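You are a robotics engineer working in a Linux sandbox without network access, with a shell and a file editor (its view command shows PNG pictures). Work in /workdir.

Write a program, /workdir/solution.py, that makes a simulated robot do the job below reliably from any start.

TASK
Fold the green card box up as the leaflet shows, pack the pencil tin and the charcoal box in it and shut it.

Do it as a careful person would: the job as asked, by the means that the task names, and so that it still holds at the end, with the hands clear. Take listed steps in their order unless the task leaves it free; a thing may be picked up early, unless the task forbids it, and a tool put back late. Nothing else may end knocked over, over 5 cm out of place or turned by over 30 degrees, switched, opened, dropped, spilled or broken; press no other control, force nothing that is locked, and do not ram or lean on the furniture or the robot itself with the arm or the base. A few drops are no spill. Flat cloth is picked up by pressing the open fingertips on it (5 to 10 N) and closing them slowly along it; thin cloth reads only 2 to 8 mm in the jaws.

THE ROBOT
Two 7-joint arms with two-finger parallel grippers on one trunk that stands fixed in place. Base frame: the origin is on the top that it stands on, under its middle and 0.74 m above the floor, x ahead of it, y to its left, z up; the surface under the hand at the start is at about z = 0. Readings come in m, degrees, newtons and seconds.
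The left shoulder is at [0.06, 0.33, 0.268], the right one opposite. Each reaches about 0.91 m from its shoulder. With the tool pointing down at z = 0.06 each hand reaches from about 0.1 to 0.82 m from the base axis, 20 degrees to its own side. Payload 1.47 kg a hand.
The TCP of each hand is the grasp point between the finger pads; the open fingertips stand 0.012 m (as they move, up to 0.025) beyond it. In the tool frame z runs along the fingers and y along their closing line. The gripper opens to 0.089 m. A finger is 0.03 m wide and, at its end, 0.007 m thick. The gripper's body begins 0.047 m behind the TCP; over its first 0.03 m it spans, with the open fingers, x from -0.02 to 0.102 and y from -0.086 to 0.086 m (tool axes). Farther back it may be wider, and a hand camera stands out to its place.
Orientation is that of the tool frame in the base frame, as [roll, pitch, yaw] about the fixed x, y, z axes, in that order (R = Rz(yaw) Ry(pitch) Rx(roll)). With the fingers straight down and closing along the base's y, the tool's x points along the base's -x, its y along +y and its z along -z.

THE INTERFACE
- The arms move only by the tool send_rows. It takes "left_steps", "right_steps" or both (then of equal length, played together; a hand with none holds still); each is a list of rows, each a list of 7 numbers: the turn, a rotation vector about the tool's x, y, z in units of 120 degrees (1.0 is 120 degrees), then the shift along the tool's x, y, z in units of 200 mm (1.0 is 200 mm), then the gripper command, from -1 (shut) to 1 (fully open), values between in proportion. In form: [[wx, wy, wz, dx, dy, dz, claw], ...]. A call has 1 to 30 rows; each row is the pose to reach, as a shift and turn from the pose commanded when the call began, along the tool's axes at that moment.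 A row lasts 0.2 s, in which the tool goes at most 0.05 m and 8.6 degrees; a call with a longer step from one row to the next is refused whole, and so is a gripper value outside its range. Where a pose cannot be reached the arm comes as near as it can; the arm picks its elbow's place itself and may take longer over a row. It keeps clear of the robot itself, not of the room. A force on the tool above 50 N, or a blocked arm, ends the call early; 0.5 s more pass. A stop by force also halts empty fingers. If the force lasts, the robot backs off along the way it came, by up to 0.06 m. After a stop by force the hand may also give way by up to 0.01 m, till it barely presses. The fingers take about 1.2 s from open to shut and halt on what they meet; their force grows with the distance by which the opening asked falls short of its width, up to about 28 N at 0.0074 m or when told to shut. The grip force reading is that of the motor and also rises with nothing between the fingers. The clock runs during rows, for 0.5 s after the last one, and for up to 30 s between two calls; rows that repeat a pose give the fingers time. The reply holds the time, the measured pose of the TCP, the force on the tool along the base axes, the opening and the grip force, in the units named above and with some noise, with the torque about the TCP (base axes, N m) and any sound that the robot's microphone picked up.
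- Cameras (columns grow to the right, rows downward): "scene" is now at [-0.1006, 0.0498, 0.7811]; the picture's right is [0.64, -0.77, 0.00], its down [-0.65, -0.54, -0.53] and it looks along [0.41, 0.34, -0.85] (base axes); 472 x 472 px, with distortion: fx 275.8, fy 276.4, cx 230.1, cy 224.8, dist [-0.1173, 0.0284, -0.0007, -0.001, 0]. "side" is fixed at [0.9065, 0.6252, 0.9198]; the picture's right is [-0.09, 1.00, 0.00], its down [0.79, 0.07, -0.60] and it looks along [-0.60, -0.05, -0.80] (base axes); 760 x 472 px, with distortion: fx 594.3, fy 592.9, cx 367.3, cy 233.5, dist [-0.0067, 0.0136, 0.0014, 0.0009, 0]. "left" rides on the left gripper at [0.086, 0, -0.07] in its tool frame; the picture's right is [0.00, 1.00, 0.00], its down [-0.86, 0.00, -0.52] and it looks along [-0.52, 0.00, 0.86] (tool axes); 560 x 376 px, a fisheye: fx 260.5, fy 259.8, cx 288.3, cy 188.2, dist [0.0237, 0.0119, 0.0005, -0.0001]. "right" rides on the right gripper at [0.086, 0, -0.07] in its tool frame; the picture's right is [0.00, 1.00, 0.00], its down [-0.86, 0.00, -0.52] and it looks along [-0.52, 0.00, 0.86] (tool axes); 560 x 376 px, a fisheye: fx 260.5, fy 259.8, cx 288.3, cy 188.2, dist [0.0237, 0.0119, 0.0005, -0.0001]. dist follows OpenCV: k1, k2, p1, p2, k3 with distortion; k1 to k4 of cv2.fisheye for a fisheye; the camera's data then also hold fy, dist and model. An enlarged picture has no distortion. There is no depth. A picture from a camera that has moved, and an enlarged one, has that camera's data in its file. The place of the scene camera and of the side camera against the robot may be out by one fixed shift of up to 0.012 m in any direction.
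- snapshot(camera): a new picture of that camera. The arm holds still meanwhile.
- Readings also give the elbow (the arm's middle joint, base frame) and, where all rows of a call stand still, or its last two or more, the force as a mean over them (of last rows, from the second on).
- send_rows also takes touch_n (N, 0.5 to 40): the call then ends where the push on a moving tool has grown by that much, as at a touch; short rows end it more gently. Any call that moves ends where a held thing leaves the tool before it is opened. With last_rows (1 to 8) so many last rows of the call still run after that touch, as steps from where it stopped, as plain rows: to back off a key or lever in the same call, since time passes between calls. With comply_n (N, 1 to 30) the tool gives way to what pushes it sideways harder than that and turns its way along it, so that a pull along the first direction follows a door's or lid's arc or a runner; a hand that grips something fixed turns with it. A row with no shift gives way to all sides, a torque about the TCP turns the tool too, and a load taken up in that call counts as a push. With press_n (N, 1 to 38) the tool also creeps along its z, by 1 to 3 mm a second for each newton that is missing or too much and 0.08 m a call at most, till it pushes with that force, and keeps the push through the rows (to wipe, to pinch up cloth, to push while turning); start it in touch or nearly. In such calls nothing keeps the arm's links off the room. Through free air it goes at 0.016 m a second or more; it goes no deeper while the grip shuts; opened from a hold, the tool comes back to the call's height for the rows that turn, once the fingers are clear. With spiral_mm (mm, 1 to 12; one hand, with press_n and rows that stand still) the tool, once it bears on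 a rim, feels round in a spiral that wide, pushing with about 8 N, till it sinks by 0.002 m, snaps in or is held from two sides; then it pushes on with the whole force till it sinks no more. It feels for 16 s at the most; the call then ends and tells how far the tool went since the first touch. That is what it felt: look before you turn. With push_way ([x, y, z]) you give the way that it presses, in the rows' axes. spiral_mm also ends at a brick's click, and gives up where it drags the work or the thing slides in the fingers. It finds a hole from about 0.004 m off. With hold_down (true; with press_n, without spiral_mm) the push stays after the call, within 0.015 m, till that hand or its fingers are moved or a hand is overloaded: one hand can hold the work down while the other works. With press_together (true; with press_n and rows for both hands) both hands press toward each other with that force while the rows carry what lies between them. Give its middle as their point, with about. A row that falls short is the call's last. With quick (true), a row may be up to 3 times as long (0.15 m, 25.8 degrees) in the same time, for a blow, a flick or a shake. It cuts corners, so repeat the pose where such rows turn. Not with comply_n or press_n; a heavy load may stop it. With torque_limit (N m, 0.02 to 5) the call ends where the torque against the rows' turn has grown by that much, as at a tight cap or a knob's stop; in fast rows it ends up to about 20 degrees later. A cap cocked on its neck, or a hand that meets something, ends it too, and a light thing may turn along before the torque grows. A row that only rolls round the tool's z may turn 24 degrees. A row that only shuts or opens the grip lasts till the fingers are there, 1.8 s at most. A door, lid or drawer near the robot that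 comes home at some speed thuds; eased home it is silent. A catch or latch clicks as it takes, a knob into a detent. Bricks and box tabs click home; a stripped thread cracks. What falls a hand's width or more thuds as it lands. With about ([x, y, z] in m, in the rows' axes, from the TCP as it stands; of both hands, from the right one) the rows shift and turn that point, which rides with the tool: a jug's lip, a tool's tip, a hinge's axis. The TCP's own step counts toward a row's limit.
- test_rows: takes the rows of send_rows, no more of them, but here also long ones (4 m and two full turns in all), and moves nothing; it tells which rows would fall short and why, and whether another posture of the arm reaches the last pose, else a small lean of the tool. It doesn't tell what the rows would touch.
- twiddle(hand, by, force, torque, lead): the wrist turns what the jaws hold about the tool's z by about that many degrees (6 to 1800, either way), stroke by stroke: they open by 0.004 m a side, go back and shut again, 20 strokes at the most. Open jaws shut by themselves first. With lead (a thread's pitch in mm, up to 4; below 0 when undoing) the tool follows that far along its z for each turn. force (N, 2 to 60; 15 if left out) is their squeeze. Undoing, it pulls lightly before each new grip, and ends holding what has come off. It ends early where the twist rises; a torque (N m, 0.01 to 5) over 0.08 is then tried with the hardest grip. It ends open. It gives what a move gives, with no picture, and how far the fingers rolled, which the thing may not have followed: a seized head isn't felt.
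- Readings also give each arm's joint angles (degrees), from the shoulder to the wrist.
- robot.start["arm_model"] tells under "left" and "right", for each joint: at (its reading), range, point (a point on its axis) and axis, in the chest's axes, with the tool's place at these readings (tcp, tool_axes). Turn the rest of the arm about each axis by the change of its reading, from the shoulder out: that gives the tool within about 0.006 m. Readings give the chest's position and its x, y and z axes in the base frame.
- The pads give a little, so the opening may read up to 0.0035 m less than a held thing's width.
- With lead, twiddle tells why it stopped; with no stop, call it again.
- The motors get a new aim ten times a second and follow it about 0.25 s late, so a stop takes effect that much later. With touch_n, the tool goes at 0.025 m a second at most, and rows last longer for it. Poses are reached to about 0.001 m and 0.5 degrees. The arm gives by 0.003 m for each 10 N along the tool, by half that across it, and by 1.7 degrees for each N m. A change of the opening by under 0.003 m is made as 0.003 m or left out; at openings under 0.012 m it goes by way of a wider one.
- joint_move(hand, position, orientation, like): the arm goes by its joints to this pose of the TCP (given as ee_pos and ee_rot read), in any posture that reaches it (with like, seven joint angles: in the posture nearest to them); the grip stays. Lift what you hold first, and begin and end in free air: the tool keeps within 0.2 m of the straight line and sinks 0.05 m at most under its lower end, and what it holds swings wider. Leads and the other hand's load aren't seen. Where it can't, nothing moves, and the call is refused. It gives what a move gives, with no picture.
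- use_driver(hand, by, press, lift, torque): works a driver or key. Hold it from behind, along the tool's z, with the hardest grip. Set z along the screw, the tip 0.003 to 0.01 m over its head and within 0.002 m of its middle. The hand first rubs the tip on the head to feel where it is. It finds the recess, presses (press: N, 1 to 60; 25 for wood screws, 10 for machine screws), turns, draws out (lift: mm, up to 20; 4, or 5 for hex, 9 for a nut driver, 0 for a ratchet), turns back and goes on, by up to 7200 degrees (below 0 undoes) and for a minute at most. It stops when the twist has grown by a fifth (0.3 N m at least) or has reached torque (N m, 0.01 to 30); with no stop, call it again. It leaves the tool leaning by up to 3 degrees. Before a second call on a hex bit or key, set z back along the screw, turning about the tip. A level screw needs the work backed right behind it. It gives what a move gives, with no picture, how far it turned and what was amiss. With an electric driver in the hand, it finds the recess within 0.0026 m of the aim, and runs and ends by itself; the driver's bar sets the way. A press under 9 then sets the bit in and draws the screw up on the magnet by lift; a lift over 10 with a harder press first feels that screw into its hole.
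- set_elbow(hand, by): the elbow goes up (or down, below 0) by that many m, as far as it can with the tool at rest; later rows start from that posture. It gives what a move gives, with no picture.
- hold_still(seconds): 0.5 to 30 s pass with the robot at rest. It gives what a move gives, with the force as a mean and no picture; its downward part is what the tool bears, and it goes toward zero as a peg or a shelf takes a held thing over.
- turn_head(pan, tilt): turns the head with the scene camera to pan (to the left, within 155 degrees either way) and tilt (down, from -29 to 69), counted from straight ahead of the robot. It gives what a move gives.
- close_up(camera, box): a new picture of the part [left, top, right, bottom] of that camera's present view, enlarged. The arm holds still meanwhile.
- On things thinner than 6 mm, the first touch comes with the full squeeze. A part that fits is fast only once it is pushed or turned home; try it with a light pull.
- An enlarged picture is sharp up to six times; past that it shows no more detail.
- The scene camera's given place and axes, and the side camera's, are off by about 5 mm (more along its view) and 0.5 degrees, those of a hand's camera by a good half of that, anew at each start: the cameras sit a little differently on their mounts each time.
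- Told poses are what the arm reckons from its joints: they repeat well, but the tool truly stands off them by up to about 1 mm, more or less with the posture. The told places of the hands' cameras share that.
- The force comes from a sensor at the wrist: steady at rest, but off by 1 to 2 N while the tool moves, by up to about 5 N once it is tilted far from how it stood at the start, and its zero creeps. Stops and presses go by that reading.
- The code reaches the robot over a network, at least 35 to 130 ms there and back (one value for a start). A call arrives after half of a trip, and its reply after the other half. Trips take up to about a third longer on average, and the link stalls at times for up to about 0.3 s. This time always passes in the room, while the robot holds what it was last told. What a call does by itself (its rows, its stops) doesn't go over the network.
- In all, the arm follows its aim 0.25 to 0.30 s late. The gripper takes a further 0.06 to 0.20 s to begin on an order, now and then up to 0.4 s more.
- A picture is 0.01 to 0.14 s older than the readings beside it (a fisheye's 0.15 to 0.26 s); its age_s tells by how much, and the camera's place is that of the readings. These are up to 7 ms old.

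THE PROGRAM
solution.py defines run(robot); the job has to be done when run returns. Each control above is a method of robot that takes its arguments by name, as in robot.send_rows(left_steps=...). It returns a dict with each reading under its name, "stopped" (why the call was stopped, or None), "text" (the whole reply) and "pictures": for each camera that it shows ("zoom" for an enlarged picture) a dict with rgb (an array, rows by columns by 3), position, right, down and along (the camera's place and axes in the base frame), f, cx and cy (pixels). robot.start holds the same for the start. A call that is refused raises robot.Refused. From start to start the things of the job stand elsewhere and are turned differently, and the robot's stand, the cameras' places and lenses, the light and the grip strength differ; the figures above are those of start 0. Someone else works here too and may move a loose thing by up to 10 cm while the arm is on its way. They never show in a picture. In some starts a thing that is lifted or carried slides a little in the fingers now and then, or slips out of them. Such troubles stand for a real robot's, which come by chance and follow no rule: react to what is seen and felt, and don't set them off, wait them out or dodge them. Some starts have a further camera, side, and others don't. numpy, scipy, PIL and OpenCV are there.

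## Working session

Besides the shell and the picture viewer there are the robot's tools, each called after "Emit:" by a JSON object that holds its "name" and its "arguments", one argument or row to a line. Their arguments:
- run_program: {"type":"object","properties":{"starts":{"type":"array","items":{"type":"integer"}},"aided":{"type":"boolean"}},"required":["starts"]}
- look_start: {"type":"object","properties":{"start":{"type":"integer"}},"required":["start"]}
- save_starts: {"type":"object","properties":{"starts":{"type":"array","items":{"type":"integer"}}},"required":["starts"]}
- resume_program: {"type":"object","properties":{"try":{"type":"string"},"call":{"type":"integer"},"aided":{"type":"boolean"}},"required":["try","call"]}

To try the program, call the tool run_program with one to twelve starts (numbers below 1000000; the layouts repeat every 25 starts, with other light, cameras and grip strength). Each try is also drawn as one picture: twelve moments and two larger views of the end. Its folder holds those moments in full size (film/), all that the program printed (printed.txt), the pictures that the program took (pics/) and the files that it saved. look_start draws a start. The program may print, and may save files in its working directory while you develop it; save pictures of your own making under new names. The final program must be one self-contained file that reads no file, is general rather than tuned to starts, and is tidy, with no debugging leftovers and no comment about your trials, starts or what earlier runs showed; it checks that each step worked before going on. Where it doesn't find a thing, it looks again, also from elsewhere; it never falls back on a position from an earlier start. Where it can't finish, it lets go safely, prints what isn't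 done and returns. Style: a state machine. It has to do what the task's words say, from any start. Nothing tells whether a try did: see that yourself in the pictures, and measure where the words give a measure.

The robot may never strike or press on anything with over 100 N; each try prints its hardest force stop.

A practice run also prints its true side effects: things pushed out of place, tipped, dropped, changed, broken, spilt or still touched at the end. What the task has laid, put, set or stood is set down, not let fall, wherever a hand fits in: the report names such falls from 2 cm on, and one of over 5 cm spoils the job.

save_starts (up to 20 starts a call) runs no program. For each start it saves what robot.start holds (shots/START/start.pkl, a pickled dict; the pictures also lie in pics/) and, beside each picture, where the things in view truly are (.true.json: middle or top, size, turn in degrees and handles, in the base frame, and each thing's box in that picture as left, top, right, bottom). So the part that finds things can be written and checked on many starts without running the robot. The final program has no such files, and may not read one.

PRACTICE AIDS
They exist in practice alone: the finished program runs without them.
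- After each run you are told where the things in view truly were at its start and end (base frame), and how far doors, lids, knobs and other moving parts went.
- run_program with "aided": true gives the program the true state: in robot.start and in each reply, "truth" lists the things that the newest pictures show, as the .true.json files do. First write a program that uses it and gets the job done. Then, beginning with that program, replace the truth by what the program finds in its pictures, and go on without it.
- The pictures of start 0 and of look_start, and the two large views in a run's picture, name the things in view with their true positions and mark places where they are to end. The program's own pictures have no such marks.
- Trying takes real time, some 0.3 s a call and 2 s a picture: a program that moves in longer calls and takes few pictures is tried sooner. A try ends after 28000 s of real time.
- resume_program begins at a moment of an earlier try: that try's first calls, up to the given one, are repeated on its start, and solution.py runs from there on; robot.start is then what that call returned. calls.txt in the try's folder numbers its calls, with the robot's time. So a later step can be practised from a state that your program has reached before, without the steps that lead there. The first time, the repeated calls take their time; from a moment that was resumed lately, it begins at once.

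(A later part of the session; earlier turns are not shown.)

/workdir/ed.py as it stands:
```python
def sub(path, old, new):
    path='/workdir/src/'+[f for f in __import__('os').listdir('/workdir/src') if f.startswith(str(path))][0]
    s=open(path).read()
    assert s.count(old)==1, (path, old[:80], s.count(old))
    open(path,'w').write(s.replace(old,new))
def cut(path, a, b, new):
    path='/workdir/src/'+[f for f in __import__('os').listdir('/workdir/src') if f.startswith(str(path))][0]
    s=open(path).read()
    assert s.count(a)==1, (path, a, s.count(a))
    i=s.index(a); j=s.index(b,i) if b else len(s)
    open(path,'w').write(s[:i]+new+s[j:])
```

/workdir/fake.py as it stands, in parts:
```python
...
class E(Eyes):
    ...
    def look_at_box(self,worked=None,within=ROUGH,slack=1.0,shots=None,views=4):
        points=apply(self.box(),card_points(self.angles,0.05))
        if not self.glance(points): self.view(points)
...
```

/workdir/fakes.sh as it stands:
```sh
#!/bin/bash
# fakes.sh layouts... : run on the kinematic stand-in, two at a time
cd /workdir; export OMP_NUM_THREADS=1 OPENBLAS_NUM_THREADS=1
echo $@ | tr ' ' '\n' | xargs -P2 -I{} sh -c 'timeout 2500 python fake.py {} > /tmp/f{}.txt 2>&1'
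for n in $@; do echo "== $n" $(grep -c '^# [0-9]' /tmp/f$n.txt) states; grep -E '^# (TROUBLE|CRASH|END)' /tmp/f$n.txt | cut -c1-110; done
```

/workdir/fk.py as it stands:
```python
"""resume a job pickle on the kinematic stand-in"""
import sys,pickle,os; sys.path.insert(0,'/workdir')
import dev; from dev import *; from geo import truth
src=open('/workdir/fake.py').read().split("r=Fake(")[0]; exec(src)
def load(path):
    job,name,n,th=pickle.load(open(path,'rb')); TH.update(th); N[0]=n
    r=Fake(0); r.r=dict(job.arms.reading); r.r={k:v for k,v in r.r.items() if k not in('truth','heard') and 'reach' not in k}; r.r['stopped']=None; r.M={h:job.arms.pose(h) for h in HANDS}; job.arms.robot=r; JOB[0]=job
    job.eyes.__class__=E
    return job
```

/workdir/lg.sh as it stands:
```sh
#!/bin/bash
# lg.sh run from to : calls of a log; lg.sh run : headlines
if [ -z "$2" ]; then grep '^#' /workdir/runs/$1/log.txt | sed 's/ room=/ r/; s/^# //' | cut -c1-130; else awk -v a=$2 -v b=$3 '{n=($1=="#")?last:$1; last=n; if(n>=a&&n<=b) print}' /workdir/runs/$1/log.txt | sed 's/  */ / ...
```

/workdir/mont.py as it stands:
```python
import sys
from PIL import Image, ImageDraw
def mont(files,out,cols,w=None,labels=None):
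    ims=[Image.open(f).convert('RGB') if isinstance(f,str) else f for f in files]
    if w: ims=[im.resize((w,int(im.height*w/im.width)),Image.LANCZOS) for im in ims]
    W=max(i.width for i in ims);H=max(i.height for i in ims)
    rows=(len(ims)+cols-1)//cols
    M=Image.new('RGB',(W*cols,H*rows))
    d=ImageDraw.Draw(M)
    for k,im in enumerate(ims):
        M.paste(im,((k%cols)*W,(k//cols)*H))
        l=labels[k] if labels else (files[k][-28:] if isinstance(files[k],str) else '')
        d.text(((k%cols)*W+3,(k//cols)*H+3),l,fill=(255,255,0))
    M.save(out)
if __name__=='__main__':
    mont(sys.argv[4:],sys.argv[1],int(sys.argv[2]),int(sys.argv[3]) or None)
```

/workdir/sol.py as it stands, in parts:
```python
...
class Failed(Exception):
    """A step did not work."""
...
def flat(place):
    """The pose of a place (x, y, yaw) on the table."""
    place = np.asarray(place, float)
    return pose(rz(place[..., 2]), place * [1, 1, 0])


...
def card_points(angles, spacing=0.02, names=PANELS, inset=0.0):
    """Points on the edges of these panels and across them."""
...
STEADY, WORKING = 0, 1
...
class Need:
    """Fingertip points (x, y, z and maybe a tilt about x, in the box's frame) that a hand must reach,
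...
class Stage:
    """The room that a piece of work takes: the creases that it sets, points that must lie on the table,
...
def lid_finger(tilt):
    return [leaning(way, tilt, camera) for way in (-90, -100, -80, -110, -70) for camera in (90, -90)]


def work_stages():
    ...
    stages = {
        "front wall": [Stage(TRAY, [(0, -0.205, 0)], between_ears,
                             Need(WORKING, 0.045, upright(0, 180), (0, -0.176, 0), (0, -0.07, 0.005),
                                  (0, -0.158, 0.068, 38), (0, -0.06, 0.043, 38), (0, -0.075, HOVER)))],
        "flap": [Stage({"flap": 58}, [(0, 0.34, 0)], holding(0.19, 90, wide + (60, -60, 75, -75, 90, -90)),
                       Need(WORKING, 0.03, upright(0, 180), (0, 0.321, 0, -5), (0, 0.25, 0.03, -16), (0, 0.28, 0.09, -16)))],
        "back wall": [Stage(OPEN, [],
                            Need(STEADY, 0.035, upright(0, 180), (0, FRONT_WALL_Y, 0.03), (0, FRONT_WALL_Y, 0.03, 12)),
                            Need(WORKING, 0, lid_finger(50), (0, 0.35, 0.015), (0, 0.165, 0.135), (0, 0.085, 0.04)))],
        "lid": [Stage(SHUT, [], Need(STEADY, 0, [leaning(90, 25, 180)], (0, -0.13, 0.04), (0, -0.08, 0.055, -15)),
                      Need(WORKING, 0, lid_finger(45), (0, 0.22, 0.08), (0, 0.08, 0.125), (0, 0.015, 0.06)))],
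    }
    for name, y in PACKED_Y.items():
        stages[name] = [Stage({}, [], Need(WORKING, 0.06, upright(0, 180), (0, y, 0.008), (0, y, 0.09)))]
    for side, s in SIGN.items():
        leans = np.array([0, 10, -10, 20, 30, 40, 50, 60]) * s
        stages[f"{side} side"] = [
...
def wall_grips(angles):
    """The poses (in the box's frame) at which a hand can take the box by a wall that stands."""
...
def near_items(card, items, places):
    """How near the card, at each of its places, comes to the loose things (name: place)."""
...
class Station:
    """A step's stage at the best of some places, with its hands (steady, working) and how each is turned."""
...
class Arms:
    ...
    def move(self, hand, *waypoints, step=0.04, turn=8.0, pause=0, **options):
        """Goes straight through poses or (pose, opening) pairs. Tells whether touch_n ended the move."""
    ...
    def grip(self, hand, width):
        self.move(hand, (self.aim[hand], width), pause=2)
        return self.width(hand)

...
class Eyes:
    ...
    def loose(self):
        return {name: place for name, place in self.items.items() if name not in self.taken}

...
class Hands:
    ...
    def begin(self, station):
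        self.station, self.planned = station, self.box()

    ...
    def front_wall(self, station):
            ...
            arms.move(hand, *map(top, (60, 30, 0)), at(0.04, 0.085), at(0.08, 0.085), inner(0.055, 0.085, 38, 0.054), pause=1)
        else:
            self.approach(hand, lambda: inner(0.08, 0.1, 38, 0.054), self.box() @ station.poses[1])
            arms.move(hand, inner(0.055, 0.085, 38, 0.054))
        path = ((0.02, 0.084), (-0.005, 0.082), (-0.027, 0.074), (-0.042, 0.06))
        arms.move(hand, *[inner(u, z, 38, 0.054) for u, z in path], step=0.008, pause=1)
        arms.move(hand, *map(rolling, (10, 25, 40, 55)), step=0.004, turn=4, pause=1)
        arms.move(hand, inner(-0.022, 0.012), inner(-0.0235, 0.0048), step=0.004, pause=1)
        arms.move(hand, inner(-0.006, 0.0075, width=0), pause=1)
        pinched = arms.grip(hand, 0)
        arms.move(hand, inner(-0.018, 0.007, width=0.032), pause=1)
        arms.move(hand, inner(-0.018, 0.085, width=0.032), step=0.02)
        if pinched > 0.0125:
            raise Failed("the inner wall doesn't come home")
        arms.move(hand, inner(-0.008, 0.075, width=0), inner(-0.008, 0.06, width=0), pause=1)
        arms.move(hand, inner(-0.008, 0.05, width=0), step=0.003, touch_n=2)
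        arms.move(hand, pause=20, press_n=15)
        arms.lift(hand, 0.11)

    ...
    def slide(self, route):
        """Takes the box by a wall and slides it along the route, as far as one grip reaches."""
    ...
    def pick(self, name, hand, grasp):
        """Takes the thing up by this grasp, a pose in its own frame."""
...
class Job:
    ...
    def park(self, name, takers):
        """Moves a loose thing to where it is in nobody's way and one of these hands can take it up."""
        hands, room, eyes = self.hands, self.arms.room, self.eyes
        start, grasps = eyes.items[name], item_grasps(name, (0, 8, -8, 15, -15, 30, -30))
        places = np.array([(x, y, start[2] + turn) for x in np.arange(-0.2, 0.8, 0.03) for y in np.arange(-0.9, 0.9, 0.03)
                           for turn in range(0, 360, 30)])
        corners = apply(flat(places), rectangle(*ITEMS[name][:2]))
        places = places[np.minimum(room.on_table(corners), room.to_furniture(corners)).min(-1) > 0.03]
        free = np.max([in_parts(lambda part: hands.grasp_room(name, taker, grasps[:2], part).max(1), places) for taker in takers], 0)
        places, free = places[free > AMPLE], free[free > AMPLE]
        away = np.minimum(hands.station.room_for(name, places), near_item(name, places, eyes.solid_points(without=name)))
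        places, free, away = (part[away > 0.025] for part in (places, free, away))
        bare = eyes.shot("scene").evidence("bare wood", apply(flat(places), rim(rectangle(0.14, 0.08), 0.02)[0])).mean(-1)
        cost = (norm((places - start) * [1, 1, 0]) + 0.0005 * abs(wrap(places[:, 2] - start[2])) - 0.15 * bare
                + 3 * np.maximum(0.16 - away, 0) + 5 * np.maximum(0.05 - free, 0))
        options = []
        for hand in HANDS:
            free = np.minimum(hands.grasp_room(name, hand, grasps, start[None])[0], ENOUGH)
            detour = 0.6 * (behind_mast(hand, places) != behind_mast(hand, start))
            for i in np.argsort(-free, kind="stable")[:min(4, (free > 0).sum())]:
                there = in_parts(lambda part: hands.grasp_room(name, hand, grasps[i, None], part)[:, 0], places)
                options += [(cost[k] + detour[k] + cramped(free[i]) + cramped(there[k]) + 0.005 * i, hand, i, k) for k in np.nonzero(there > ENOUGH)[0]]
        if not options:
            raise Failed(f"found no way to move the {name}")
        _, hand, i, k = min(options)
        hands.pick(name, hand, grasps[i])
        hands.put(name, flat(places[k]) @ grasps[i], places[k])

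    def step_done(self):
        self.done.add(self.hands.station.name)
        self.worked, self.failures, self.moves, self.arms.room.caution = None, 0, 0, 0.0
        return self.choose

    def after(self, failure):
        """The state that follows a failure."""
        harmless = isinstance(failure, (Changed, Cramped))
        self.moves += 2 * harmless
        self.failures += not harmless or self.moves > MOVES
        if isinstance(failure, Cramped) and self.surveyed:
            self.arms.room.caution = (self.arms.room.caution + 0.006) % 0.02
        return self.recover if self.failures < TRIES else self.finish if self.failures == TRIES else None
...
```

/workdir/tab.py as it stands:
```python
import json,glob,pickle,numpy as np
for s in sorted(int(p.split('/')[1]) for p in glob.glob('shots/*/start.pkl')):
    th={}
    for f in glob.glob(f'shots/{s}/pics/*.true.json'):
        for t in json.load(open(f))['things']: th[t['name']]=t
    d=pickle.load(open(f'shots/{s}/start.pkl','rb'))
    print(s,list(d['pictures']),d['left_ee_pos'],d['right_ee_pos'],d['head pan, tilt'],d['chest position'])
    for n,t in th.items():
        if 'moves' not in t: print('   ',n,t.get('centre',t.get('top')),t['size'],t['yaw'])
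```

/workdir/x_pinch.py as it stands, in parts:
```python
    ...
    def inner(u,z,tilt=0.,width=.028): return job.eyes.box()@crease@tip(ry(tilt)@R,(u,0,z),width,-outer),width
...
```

```bash
cd /workdir && cp -r src src_ctx11 && cat > /tmp/e1.py <<'EOF'
from ed import *
sub(60, '''        arms.move(hand, inner(-0.006, 0.0075, width=0), pause=1)
        pinched = arms.grip(hand, 0)
''', '''        for _ in range(4):
            arms.move(hand, inner(-0.006, 0.0075, width=0), pause=1)
            pinched = arms.grip(hand, 0)
            if pinched < 0.0125:
                break
            arms.move(hand, inner(-pinched - 0.001, 0.0075, width=pinched + 0.007), pause=3)
''')
sub(30, '''Need(WORKING, 0, lid_finger(50), (0, 0.35, 0.015), (0, 0.165, 0.135), (0, 0.085, 0.04)))],''',
'''Need(WORKING, 0, lid_finger(50), (0, 0.36, 0.015), (0, 0.268, 0.015), (0, 0.22, 0.11), (0, 0.165, 0.135),
                                 (0, 0.135, 0.03), (0, 0.085, 0.04)))],''')
EOF
python /tmp/e1.py && ./build.sh && cat build.sh && cat dev.py | head -120 && cat stub_dev.py
```

```text
#!/bin/bash
cat /workdir/src/*.py > /workdir/sol.py
"""development wrapper: logging, aided eyes, pickles for resuming"""
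import sys,os,pickle,time,inspect,traceback
sys.path.insert(0,'/workdir')
import numpy as np, sol
from sol import *
from geo import boxpose
np.set_printoptions(precision=3,suppress=True,linewidth=250)
TH={}; N=[0]; JOB=[None]; T0=time.time()
NAME={'lid flap':'flap','right lid wing':'right wing','left lid wing':'left wing'}
def note(r):
    for t in r.get('truth') or []: TH[t['name'].replace('green card box ','')]=t
def true_angles(): return {NAME.get(n,n):t['now'] for n,t in TH.items() if 'now' in t}
def true_place():
    c,a=boxpose(TH); y=TH['green card box']['yaw']; a=np.degrees(a)
    return np.array([*c,y+np.clip(wrap(a-y),-.5,.5)])
def pl(t): return np.array([*t['centre'][:2],t['yaw']])
ab=lambda n:''.join(w[0] for w in n.split()).upper()
last={}
def changed():
    out=[]
    for n,v in sorted(true_angles().items()):
        if abs(v-last.get(n,0))>0.9: out.append(f'{ab(n)}={v:.0f}'); last[n]=v
    return ' '.join(out)
def st(p): return f"({p[0]*1000:.0f},{p[1]*1000:.0f},{p[2]:.1f})"
_call=Arms.call
def call(self,control,**k):
    r=_call(self,control,**k); N[0]+=1; note(r)
    fr=[f for f in inspect.stack(0) if f.filename.endswith('sol.py')]
    who=[f for f in fr if f.function not in('call','move','wait','grip','lift','follow','arrive','shot','straighten','glance','<listcomp>')]
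    tag='<'.join(f.function for f in who[:2])+f':{who[0].lineno}' if who else ''
    h=[x for x in HANDS if x+'_steps' in k]; s=f"  {N[0]} t={self.reading['time']:.0f} {control[:4]} {tag}"
    if h: LAST[0]=h[0]
    h=LAST[0]; j=JOB[0]
    if j and j.eyes.place is not None and control in('send_rows','hold_still'):
        Bi=np.linalg.inv(j.eyes.box()); M=self.pose(h); w=self.width(h); t=apply(Bi@M,[tip_offset(w)])[0]*1000
        el=norm(posture(h,M,w)[0]-self.balls(h)[0]).max()*1000
        s+=f" {h[0]} tip={np.round(t,1)} F={np.round(Bi[:3,:3]@self.force(h),1)} w={w*1000:.1f}"+(f" el={el:.0f}" if el>40 else '')
        if self.busy and self.busy!=h: s+=f" O={np.round(Bi[:3,:3]@self.force(self.busy)).astype(int)}"
    if TH: s+=' '+changed()
    for kk in r:
        if 'out of reach' in kk or kk=='heard': s+=f' !!{kk[:12]} {str(r[kk])[:70]}'
    if r.get('stopped') and 'as much as' not in r['stopped']: s+=' STOP '+r['stopped'][11:90]
    print(s); return r
LAST=['left']
Arms.call=call
_shot=Eyes.shot
def shot(self,camera):
    s=_shot(self,camera); s.n=N[0]; return s
Eyes.shot=shot
_track=Eyes.track
def track(self,shots,worked,slack):
    t=time.process_time(); before=(self.state(),self.covariance.copy()); fit=_track(self,shots,worked,slack)
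    pickle.dump(dict(shots=[(s.n,s.picture,s.balls,s.hand) for s in shots],prior=before,worked=worked,slack=slack,truth=dict(TH),fit=fit.state),open(f'trk_{N[0]:03d}_{len(shots)}.pkl','wb'))
    print(f"  {N[0]} trk {''.join((s.hand or 's')[0] for s in shots)} {st(fit.state)} n={fit.found.sum()} f={fit.found.mean():.2f} sd={fit.spreads[:2].max()*1000:.1f},{fit.spreads[2]:.2f}",*[f"{ab(w)}={fit.state[CREASE[w]]:.0f}~{fit.spreads[CREASE[w]]:.1f}{tuple(map(int,fit.count(w)))}" for w in (sol.sets_of(worked)[0][:2] if worked else [])],f"{time.process_time()-t:.0f}s")
    return fit
Eyes.track=track
_look=Eyes.look_at_box
def look(self,*a,**k):
    r=_look(self,*a,**k)
    if TH:
        d=place_of(np.linalg.inv(flat(true_place()))@self.box()); ta=true_angles()
        print(f"  {N[0]} ERR {st(d)}",*[f"{ab(n)}{self.angles[n]-v:+.0f}" for n,v in ta.items() if abs(self.angles[n]-v)>3.5],*[n[0]+st(ierr(self,n)) for n in self.loose() if n in TH and norm(ierr(self,n)[:2])>.005])
    return r
Eyes.look_at_box=look
def ierr(e,n):
    d=place_of(np.linalg.inv(flat(pl(TH[n])))@flat(e.items[n])); d[2]=(d[2]+90)%180-90; return d
_spot=Eyes.spot_item
def spot(self,name,shots,near=None,*a):
    r=_spot(self,name,shots,near,*a)
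    if inspect.stack(0)[1].function!='spot_items':
        pickle.dump(dict(shots=[(s.n,s.picture,s.balls,s.hand,s.camera) for s in shots],name=name,near=near,truth=dict(TH)),open(f'itm_{N[0]:03d}.pkl','wb'))
        print(f"  {N[0]} item {name[0]} {st(self.items[name]) if r else 'none'}",*(['ERR',st(ierr(self,name)),f"z={TH[name]['centre'][2]*1000:.0f} tilt={TH[name].get('tilt')}"] if r and name in TH else []))
    return r
Eyes.spot_item=spot
LF=[]
_watch=Eyes.watch_leaflet
def watch(self):
    before=self.page; _watch(self)
    if 'leaflet' in TH:
        t=pl(TH['leaflet']); moved=not LF or (t!=LF[-1]).any(); LF.append(t); L=lambda a,b:st(place_of(np.linalg.inv(flat(a))@flat(b)))
        if moved or before is not self.page: print(f"# LEAFLET {N[0]} moved {L(LF[0],t)} err {L(t,place_of(self.arms.room.leaflet))}",'updated'*(before is not self.page))
    elif before is not self.page: print('# LEAFLET updated',N[0],st(self.page-before))
Eyes.watch_leaflet=watch
def dump(job,state):
    a=job.arms; keepers=(a.robot,a.reading); a.robot=None; a.reading={k:v for k,v in a.reading.items() if k!='pictures'}
    pickle.dump((job,state.__name__,N[0],dict(TH)),open(f'job_{N[0]:03d}.pkl','wb')); a.robot,a.reading=keepers
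def main(robot,eyes=None,resume=None,until=None,tries=None,hook=None):
    note(robot.start)
    if eyes: sol.Eyes=eyes
    if tries: sol.TRIES=tries
    if resume:
        job,name,N[0],th=pickle.load(open(resume,'rb')); TH.update({**th,**TH}); job.arms.robot=robot; state=getattr(job,name)
    else: job=Job(robot); state=job.survey
    JOB[0]=job
    if hook: state=hook(job) or state
    while state:
        name=state.__name__; S=job.hands.station
        if name=='choose': dump(job,state)
        elif S and name in('crease','pack','shift_box','clear'):
            print(f"# {N[0]} t={job.arms.reading['time']:.0f} {name} {job.hands.obstacle() or ''} [{S.name}] v{[x.needs[0].points[0].tolist() for x in STAGES[S.name]].index(S.stage.needs[0].points[0].tolist())} by {S.hands[1]} room={S.room*1000:.0f} at {st(place_of(job.eyes.box()))}"+(f" -> {st(S.place)}" if len(S.route)>1 else ''))
        if until and until in job.done: break
        try:
            state=state()
            if name=='check': print('# OK',S.name,round(job.eyes.angles[S.name]),*(['true',round(true_angles().get(S.name,-1))] if TH else []))
        except Failed as f:
            print(f'# TROUBLE at {N[0]} in {name}:',f); state=job.after(f)
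        except Exception:
            print('# CRASH',traceback.format_exc()[-900:]); break
    print('# END missing',sum(job.remaining(),[]),f"t={job.arms.reading['time']:.0f} calls={N[0]} wall={time.time()-T0:.0f} cpu={time.process_time():.0f}",*(['leaflet',st(LF[-1]-LF[0])] if LF else []))
def quiet(robot,**k):
    """full log to a file, only the headlines to the report"""
    import io,contextlib
    with open('log.txt','w',buffering=1) as f, contextlib.redirect_stdout(f): main(robot,**k)
    L=[l.strip() for l in open('log.txt') if l.startswith(('# TROUBLE','# END','# CRASH'))]
    print('\n'.join(x[:120] for x in L[-4:]))
import sys; sys.path.insert(0,'/workdir'); import dev
def run(robot): dev.quiet(robot)
```

```bash
cd /workdir && cat fake.py
```

```text
"""kinematic stand-in for the robot, to catch plain bugs"""
import sys,pickle,os; sys.path.insert(0,'/workdir')
import dev; from dev import *; from geo import truth
def audit(h,P,Q,w):
    j=JOB[0]; room=j.arms.room; who=[f.function+':'+str(f.lineno) for f in inspect.stack(0) if f.filename.endswith('sol.py') and f.function not in('call','move')]
    if not room or 'leaflet' in ' '.join(who): return
    c,r,g=room.gaps(h,P,w,Q); g[:,:2]+=room.caution; o=j.arms.balls(OTHER[h]); arms=np.minimum(apart(some((c,r),0,ARM_BALLS),o),apart(some((c,r),ARM_BALLS),some(o,0,ARM_BALLS)))
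    g=np.c_[g,arms]; i,k=np.unravel_index(np.argmin(g[1:]),g[1:].shape); i+=1
    if g[i,k]<0.002: print('# AUDIT',N[0]+1,who[0],j.hands.station and j.hands.station.name,h,'lim robot hleaf eleaf hwall ewall arms'.split()[k],round(g[i,k]*1000),np.round(apply(np.linalg.inv(j.eyes.box())@P[i],[tip_offset(w)])[0]*1000))
class Fake:
    class Refused(Exception): pass
    def __init__(s,n):
        s.start=pickle.load(open(f'shots/{n}/start.pkl','rb')); s.start['truth']=list(truth(n).values()); s.r={k:v for k,v in s.start.items() if k not in('pictures','truth')}
        s.M={h:pose(Rotation.from_euler('xyz',s.r[h+'_ee_rot'],degrees=True).as_matrix(),s.r[h+'_ee_pos']) for h in HANDS}
    def hold_still(s,seconds): return dict(s.r)
    def set_elbow(s,hand,by): s.r[hand+"_joint angles"]=solve(hand,s.M[hand])*MIRROR[hand]; return dict(s.r)
    def snapshot(s,camera): return dict(s.r,pictures=s.start['pictures'])
    def send_rows(s,**k):
        for h in HANDS:
            if h+'_steps' in k:
                R=np.array(k[h+'_steps']); P=[s.M[h]]+[s.M[h]@pose(spin(r[:3]*120),r[3:6]*.2) for r in R]
                for a,b in zip(P,P[1:]): assert gap(a,b)[0]<.05 and gap(a,b)[1]<8.6,gap(a,b)
                q=np.array(s.r[h+'_joint angles'])*MIRROR[h]
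                Q=[]
                for M in P: q=solve(h,M,q); Q.append(q)
                audit(h,np.array(P),np.array(Q),(R[-1,6]+1)*.0445)
                s.r[h+'_joint angles']=q*MIRROR[h]
                M=s.M[h]=P[-1]; w=(R[-1,6]+1)*.0445; s.r['time']+=.2*len(R)+.6
                who=[f.function for f in inspect.stack(0)]
                if w<.001 and 'take_wall' in who: w=.003
                if w<.001 and (JOB[0].arms.loaded or 'pick' in who): w=.039
                F=[0,0,26] if 'press_n' in k else [0,0,0]
                if ('fold' in who or 'front_wall' in who) and 'land' not in who: F=s.M[h][:3,1]*5*np.sign(dot(s.M[h][:3,1],M[:3,3]-apply(JOB[0].eyes.box(),[(0,.235*('wing' in JOB[0].hands.station.name),0)])[0]))
                s.r.update({h+'_ee_pos':M[:3,3],h+'_ee_rot':Rotation.from_matrix(M[:3,:3]).as_euler('xyz',degrees=True),h+'_gripper_width':w,h+'_elbow':posture(h,M,w)[0][2],h+'_ft_force':F})
        return dict(s.r)
class E(Eyes):
    def survey(self):
        from offl import nominal_room
        c=TH['green card box']['centre']; s=1 if (c[1]<0 or c[0]<0.1) else 0
        self.arms.room=nominal_room(s,TH,None); self.place=true_place(); self.items={n:pl(TH[n]) for n in ITEMS}
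    def look_at_box(self,worked=None,within=ROUGH,slack=1.0,shots=None,views=4):
        points=apply(self.box(),card_points(self.angles,0.05))
        if not self.glance(points): self.view(points)
    def spot_item(self,*a): return True
    def watch_leaflet(self): pass
r=Fake(int(sys.argv[1])); D='/tmp/fk/'+sys.argv[1]; os.system(f'rm -rf {D}; mkdir -p {D}'); os.chdir(D); dev.main(r,eyes=E,tries=4)
```

```bash
cd /workdir && ls shots | tr '\n' ' ' && time timeout 570 ./fakes.sh 13 18 21 24 0 1 2>&1 | tail -30; grep -h AUDIT /tmp/f13.txt /tmp/f18.txt /tmp/f21.txt /tmp/f24.txt /tmp/f0.txt /tmp/f1.txt | cut -c1-110 | head -30
```

```text
0 1 10 11 12 13 14 15 16 17 18 19 2 20 21 22 24 28 4 5 6 7 8 9 == 13 22 states
# END missing [] t=716 calls=487 wall=102 cpu=100
== 18 20 states
# END missing [] t=609 calls=423 wall=52 cpu=51
== 21 21 states
# END missing [] t=681 calls=463 wall=70 cpu=68
== 24 21 states
# END missing [] t=724 calls=501 wall=138 cpu=134
== 0 21 states
# END missing [] t=675 calls=453 wall=43 cpu=42
== 1 32 states
# END missing [] t=999 calls=690 wall=328 cpu=327
# AUDIT 276 land:1643 right wing left lim -5 [115. 235.   9.]
# AUDIT 277 land:1647 right wing left lim -5 [115. 235.   3.]
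# AUDIT 279 fold:1692 right wing left lim -1 [111. 235.  -2.]
# AUDIT 15 follow:913 right side right ewall -3 [-430.  277.  305.]
# AUDIT 169 hold:1612 right side right lim -6 [ 5. 49. 23.]
# AUDIT 170 hold:1614 right side right lim -9 [ 5. 49. 15.]
# AUDIT 171 hold:1619 right side right lim -9 [ 5. 49. 15.]
# AUDIT 188 fold:1707 right side left lim 2 [ 69. -35.  36.]
# AUDIT 191 release:1633 right back ear right lim -2 [ 8. 44. 32.]
# AUDIT 414 fold:1707 right wing left lim -4 [ 74. 255.  30.]
real	8m15.050s
user	10m58.674s
sys	1m3.979s
```

```bash
cd /workdir && mkdir -p /tmp/wk && (nohup ./fakes.sh 5 2 6 7 8 9 10 11 12 14 15 16 17 19 20 22 > /tmp/fakes_all.txt 2>&1 &)
```

```text
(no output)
```

Emit:
{"name": "look_start", "arguments": {
  "start": 4
}}

```text
time: 0.0
left_ee_pos: [0.4538, -0.0888, 0.2927]
left_ee_rot: [180.0, 0.0, -179.9]
left_ft_force: [0.0, 0.0, 0.0]
left_torque: [0.0, 0.0, 0.0]
left_gripper_width: 0.0889
left_grip_force: 0.0
left_joint angles: [35.4, 20.2, 14.4, 80.8, -5.0, 79.6, -130.1]
left_elbow: [0.1741, 0.233, 0.5249]
right_ee_pos: [0.4447, -0.4611, 0.2717]
right_ee_rot: [179.9, -0.1, -179.9]
right_ft_force: [0.0, 0.0, 0.0]
right_torque: [0.0, 0.0, 0.0]
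right_gripper_width: 0.0889
right_grip_force: 0.1
right_joint angles: [-71.7, -20.5, 46.3, 123.4, 15.5, 71.8, 147.8]
right_elbow: [0.075, -0.253, 0.555]
chest position: [-0.0, -0.0, 0.2681]
chest axes: [[1.0, 0.0004, 0.0], [-0.0004, 1.0, 0.0], [0.0, 0.0, 1.0]]
head pan, tilt: [-34.9, 68.4]
pictures: runs/081_start4/pics/000_scene.png, runs/081_start4/pics/000_right.png, runs/081_start4/pics/000_left.png, runs/081_start4/pics/000_side.png
```

```bash
cd /workdir && python mont.py /tmp/a.png 2 700 runs/081_start4/pics/000_scene.png runs/081_start4/pics/000_side.png && cat d_map.py && cat offl.py | head -40 && python tab.py 2>&1 | head -40
```

```text
"""d_map.py job.pkl stage... : where each stage has room (best over yaw), and the places that can be slid to"""
from fk import *
job=load(sys.argv[1]); room,e=job.arms.room,job.eyes; room.caution=0
if os.environ.get('ENDS'): room.covers(np.array([[.2,float(y),0] for y in os.environ['ENDS'].split(',')]))
res=.0028; X,Y=(-.15,.66),(-room.ends[1]-.05,-room.ends[0]+.05)
px=lambda P:np.int32(np.stack([(Y[1]-P[...,1])/res,(X[1]-P[...,0])/res],-1))
def base():
    im=np.full((int((X[1]-X[0])/res),int((Y[1]-Y[0])/res),3),255,np.uint8)
    T=np.linalg.inv(room.table); cv2.polylines(im,[px(apply(T,[(room.ends[0],0,0),(room.ends[1],0,0),(room.ends[1],room.depth,0),(room.ends[0],room.depth,0)]))],True,(0,0,0))
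    return im
def top(im,text):
    cv2.polylines(im,[px(apply(room.leaflet,rectangle(.42,.193)))],True,(0,0,255),2); cv2.polylines(im,[px(apply(room.leaflet,LEAFLET[[1,2]]))],False,(0,0,255),1)
    for c,r in((SHOULDER['left'],.068),(SHOULDER['right'],.068),(np.zeros(3),.055)): cv2.circle(im,tuple(px(c).tolist()),int(r/res),(120,120,120),-1)
    for n,p in e.loose().items(): cv2.polylines(im,[px(apply(flat(p),rectangle(*ITEMS[n][:2])))],True,(255,0,0),2)
    for p in px(apply(e.box(),card_points(e.angles,.02))): cv2.circle(im,tuple(p.tolist()),1,(170,220,170),-1)
    cv2.putText(im,text,(5,20),0,.6,(0,0,0),1); return im
places=np.array([(x,y,a) for x in np.arange(-.05,.62,.03) for y in np.arange(-.9,.9,.03) for a in range(-180,180,15)])
places=places[(room.on_table(places*[1,1,0])>.05)&(room.to_leaflet(places*[1,1,0])>.08)]
out=[]
for name in sys.argv[2:]:
    im=base()
    if name=='map':
        A=Map(room,e.angles,e.loose(),e.place,1.1,195 if len(wall_grips(e.angles)) else 120); P=A.places; v=np.where(np.isfinite(A.cost),.024,-1); k=np.nonzero(v>0)[0]
    else:
        ang={**e.angles,**({'left side':88,'right side':88} if 'ear' in name else {}),**(TRAY if name in('front wall','flap','back wall','lid') or 'wing' in name else {})}
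        P=places; v=np.max([s.rooms for s in stations(room,ang,[name],P)],0); k=np.nonzero(v>0)[0]
    for i in k[np.argsort(v[k])]:
        c=(0,120,0) if v[i]>.018 else (0,160,255) if v[i]>.01 else (255,120,255)
        cv2.line(im,tuple(px(P[i]*[1,1,0]).tolist()),tuple(px(apply(flat(P[i]),[(0,.014,0)])[0]).tolist()),c,1)
    out.append(top(im,name))
out+=[0*out[0]]*(-len(out)%3)
cv2.imwrite('/tmp/a.png',np.vstack([np.hstack(out[i:i+3]) for i in range(0,len(out),3)]))
import sys,glob,time,pickle; sys.path.insert(0,'/workdir')
from sol import *
from geo import truth
np.set_printoptions(precision=3,suppress=True,linewidth=200)
ALL=sorted(int(p.split('/')[-2]) for p in glob.glob('/workdir/shots/*/start.pkl'))
def pl(t): return np.array([*t['centre'][:2],t['yaw']])
def nominal_table(s):
    if s%25 in(1,4,5): return flat((-0.12,0,-90))
    return flat((0.06,0.33,-135))@shift(0,-0.088)
def nominal_room(s,th,st):
    tb=nominal_table(s); L=flat(pl(th['leaflet']))
    P=[apply(L,rectangle(.42,.193)),apply(flat(pl(th['green card box'])),rectangle(.27,.37))]
    P+=[apply(flat(pl(th[n])),rectangle(*ITEMS[n][:2])) for n in ITEMS]+[SHOULDER[h]+rectangle(.12,.12) for h in HANDS]
    r=Room(tb,.75,L); r.covers(np.vstack(P)); return r
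def world(s):
    th=truth(s); return nominal_room(s,th,None),th
def st(p): d=p[:2]-[0.06,0.33]; return f"(s{(d[0]+d[1])*70.7:.0f} t{(d[0]-d[1])*70.7:.0f} {p[2]:.0f})"
0 ['scene', 'right', 'left', 'side'] [0.362, 0.4954, 0.3226] [0.5208, 0.014, 0.239] [39.9, 57.7] [0.0, 0.0001, 0.268]
    green card box [0.382, 0.464, 0.002] [0.173, 0.163, 0.003] 139.0
    pencil tin [0.565, 0.709, 0.009] [0.128, 0.044, 0.017] -103.0
    green card box inside [0.381, 0.463, 0.003] [0.146, 0.126] 139.0
    charcoal box [0.085, 0.18, 0.009] [0.115, 0.038, 0.018] 90.0
    green card box leaflet [0.55, 0.288, 0.133] [0.42, 0.193, 0.265] -133.0
1 ['scene', 'right', 'left', 'side'] [0.3882, -0.0521, 0.2881] [0.0686, -0.7307, 0.2867] [-29.7, 71.7] [0.0001, -0.0001, 0.2681]
    green card box [0.122, -0.154, 0.002] [0.173, 0.163, 0.003] -173.0
    pencil tin [0.03, 0.145, 0.009] [0.128, 0.044, 0.017] -52.0
    green card box inside [0.122, -0.156, 0.003] [0.146, 0.126] -173.0
    charcoal box [0.04, -0.566, 0.009] [0.115, 0.038, 0.018] 146.0
    green card box leaflet [0.414, -0.231, 0.133] [0.42, 0.193, 0.265] -85.0
2 ['scene', 'right', 'left', 'side'] [0.4324, 0.473, 0.254] [0.3889, 0.0483, 0.316] [35.7, 55.3] [-0.0002, 0.0001, 0.268]
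    green card box [0.345, 0.404, 0.002] [0.173, 0.163, 0.003] 107.0
    pencil tin [0.608, 0.625, 0.009] [0.128, 0.044, 0.017] -2.0
    green card box inside [0.343, 0.404, 0.003] [0.146, 0.126] 107.0
    charcoal box [0.135, 0.136, 0.009] [0.115, 0.038, 0.018] -134.0
    green card box leaflet [0.568, 0.146, 0.133] [0.42, 0.193, 0.265] -118.0
4 ['scene', 'right', 'left', 'side'] [0.4538, -0.0888, 0.2927] [0.4447, -0.4611, 0.2717] [-34.9, 68.4] [-0.0, -0.0, 0.2681]
    green card box [0.012, -0.157, 0.002] [0.173, 0.163, 0.003] -167.0
    pencil tin [0.162, 0.143, 0.009] [0.128, 0.044, 0.017] 80.0
    green card box inside [0.013, -0.159, 0.003] [0.146, 0.126] -167.0
    charcoal box [0.026, -0.557, 0.009] [0.115, 0.038, 0.018] 13.0
    green card box leaflet [0.395, -0.135, 0.133] [0.42, 0.193, 0.265] -83.0
5 ['scene', 'right', 'left', 'side'] [0.0685, 0.7305, 0.3011] [0.4629, 0.0014, 0.2667] [65.3, 67.8] [0.0, -0.0001, 0.2679]
    green card box [0.016, 0.558, 0.002] [0.173, 0.163, 0.003] -177.0
    pencil tin [0.021, 0.814, 0.009] [0.128, 0.044, 0.017] 29.0
    green card box inside [0.016, 0.556, 0.003] [0.146, 0.126] -177.0
    charcoal box [0.08, 0.156, 0.009] [0.115, 0.038, 0.018] -84.0
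    green card box leaflet [0.363, 0.364, 0.133] [0.42, 0.193, 0.265] -80.0
6 ['scene', 'right', 'left', 'side'] [0.0685, 0.7303, 0.2483] [0.4586, 0.0629, 0.2606] [32.7, 60.6] [0.0001, -0.0, 0.268]
    green card box [0.297, 0.447, 0.002] [0.173, 0.163, 0.003] 127.0
    pencil tin [0.553, 0.568, 0.009] [0.128, 0.044, 0.017] -126.0
    green card box inside [0.295, 0.446, 0.003] [0.146, 0.126] 127.0
    charcoal box [0.081, 0.094, 0.009] [0.115, 0.038, 0.018] -56.0
    green card box leaflet [0.448, 0.115, 0.133] [0.42, 0.193, 0.265] -143.0
7 ['scene', 'right', 'left', 'side'] [0.3644, 0.526, 0.3332] [0.4628, 0.0097, 0.3133] [30.5, 62.3] [-0.0001, -0.0001, 0.268]
    green card box [0.32, 0.384, 0.002] [0.173, 0.163, 0.003] 133.0
    pencil tin [0.557, 0.573, 0.009] [0.128, 0.044, 0.017] -114.0
    green card box inside [0.319, 0.383, 0.003] [0.146, 0.126] 133.0
```

View /tmp/a.png

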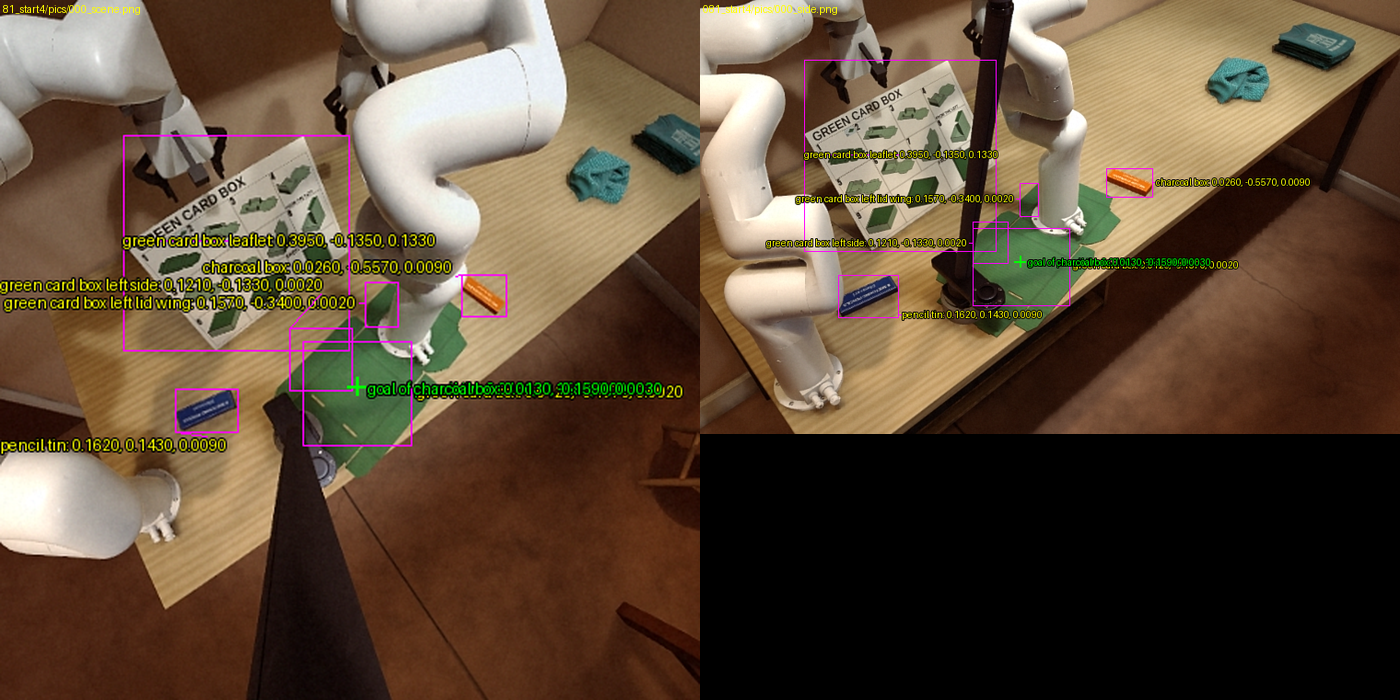

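```bash
cd /workdir && cat > /tmp/e2.py <<'EOF'
from ed import *
sub(70, '''        if not options:
            raise Failed(f"found no way to move the {name}")
        _, hand, i, k = min(options)
        hands.pick(name, hand, grasps[i])
        hands.put(name, flat(places[k]) @ grasps[i], places[k])
''', '''        if not options:
            return self.make_way(name)
        _, hand, i, k = min(options)
        hands.pick(name, hand, grasps[i])
        return hands.put(name, flat(places[k]) @ grasps[i], places[k])

    def make_way(self, name):
        """Slides the box away from a loose thing that no hand can get at."""
        room, eyes = self.arms.room, self.eyes
        area = Map(room, eyes.angles, eyes.loose(), eyes.place, 0.2, 15)
        near = near_items(card_points(eyes.angles, 0.03), {name: eyes.items[name]}, area.places)
        route = area.route(np.argmin(area.cost + 10 * np.maximum(0.1 - near, 0)))
        if len(route) < 2 or not len(wall_grips(eyes.angles)):
            raise Failed(f"found no way to move the {name}")
        self.hands.begin(Station(room, eyes.angles, name, Stage({}, []), HANDS, route[-1:]))
        self.hands.slide(route)
        eyes.look_at_box()
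''')
EOF
python /tmp/e2.py; cat fk.py; ls runs/077_start143/job_*; ./lg.sh 077_start143 | tail -22
```

```text
"""resume a job pickle on the kinematic stand-in"""
import sys,pickle,os; sys.path.insert(0,'/workdir')
import dev; from dev import *; from geo import truth
src=open('/workdir/fake.py').read().split("r=Fake(")[0]; exec(src)
def load(path):
    job,name,n,th=pickle.load(open(path,'rb')); TH.update(th); N[0]=n
    r=Fake(0); r.r=dict(job.arms.reading); r.r={k:v for k,v in r.r.items() if k not in('truth','heard') and 'reach' not in k}; r.r['stopped']=None; r.M={h:job.arms.pose(h) for h in HANDS}; job.arms.robot=r; JOB[0]=job
    job.eyes.__class__=E
    return job
runs/077_start143/job_009.pkl
runs/077_start143/job_044.pkl
runs/077_start143/job_053.pkl
runs/077_start143/job_075.pkl
runs/077_start143/job_088.pkl
runs/077_start143/job_126.pkl
runs/077_start143/job_132.pkl
runs/077_start143/job_158.pkl
runs/077_start143/job_173.pkl
runs/077_start143/job_186.pkl
runs/077_start143/job_209.pkl
runs/077_start143/job_228.pkl
runs/077_start143/job_247.pkl
runs/077_start143/job_267.pkl
runs/077_start143/job_290.pkl
runs/077_start143/job_306.pkl
runs/077_start143/job_335.pkl
runs/077_start143/job_341.pkl
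runs/077_start143/job_411.pkl
runs/077_start143/job_420.pkl
runs/077_start143/job_444.pkl
runs/077_start143/job_489.pkl
runs/077_start143/job_495.pkl
runs/077_start143/job_532.pkl
runs/077_start143/job_538.pkl
runs/077_start143/job_572.pkl
runs/077_start143/job_587.pkl
307 t=501 crease  [front wall] v0 by left r17 at (401,486,140.2)
OK front wall 90 true 90
342 t=573 crease  [left wing] v0 by left r17 at (400,485,140.3)
OK left wing 93 true 93
421 t=701 shift_box  [right wing] v0 by left r24 at (391,492,141.9) -> (531,492,139.7)
445 t=747 crease  [right wing] v0 by left r24 at (530,490,139.4)
OK right wing 93 true 93
LEAFLET 490 moved (-1,0,-0.0) err (-3,6,-0.8) updated
496 t=827 crease  [flap] v0 by right r15 at (535,487,138.8)
OK flap 58 true 58
539 t=898 crease  [back wall] v0 by right r17 at (540,493,138.4)
OK back wall 43 true 90
573 t=965 pack  [pencil tin] v0 by left r24 at (540,490,138.4)
588 t=1026 pack  [pencil tin] v0 by left r24 at (540,490,138.4)
TROUBLE at 596 in pack: the pencil tin has been moved
TROUBLE at 612 in recover: the box is not to be seen
TROUBLE at 626 in recover: the box is not to be seen
TROUBLE at 641 in recover: the box is not to be seen
TROUBLE at 657 in recover: the box is not to be seen
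TROUBLE at 673 in recover: the box is not to be seen
TROUBLE at 690 in recover: the box is not to be seen
END missing ['pencil tin', 'charcoal box', 'lid'] t=1227 calls=692 wall=2092 cpu=181 leaflet (1,0,0.0)
```

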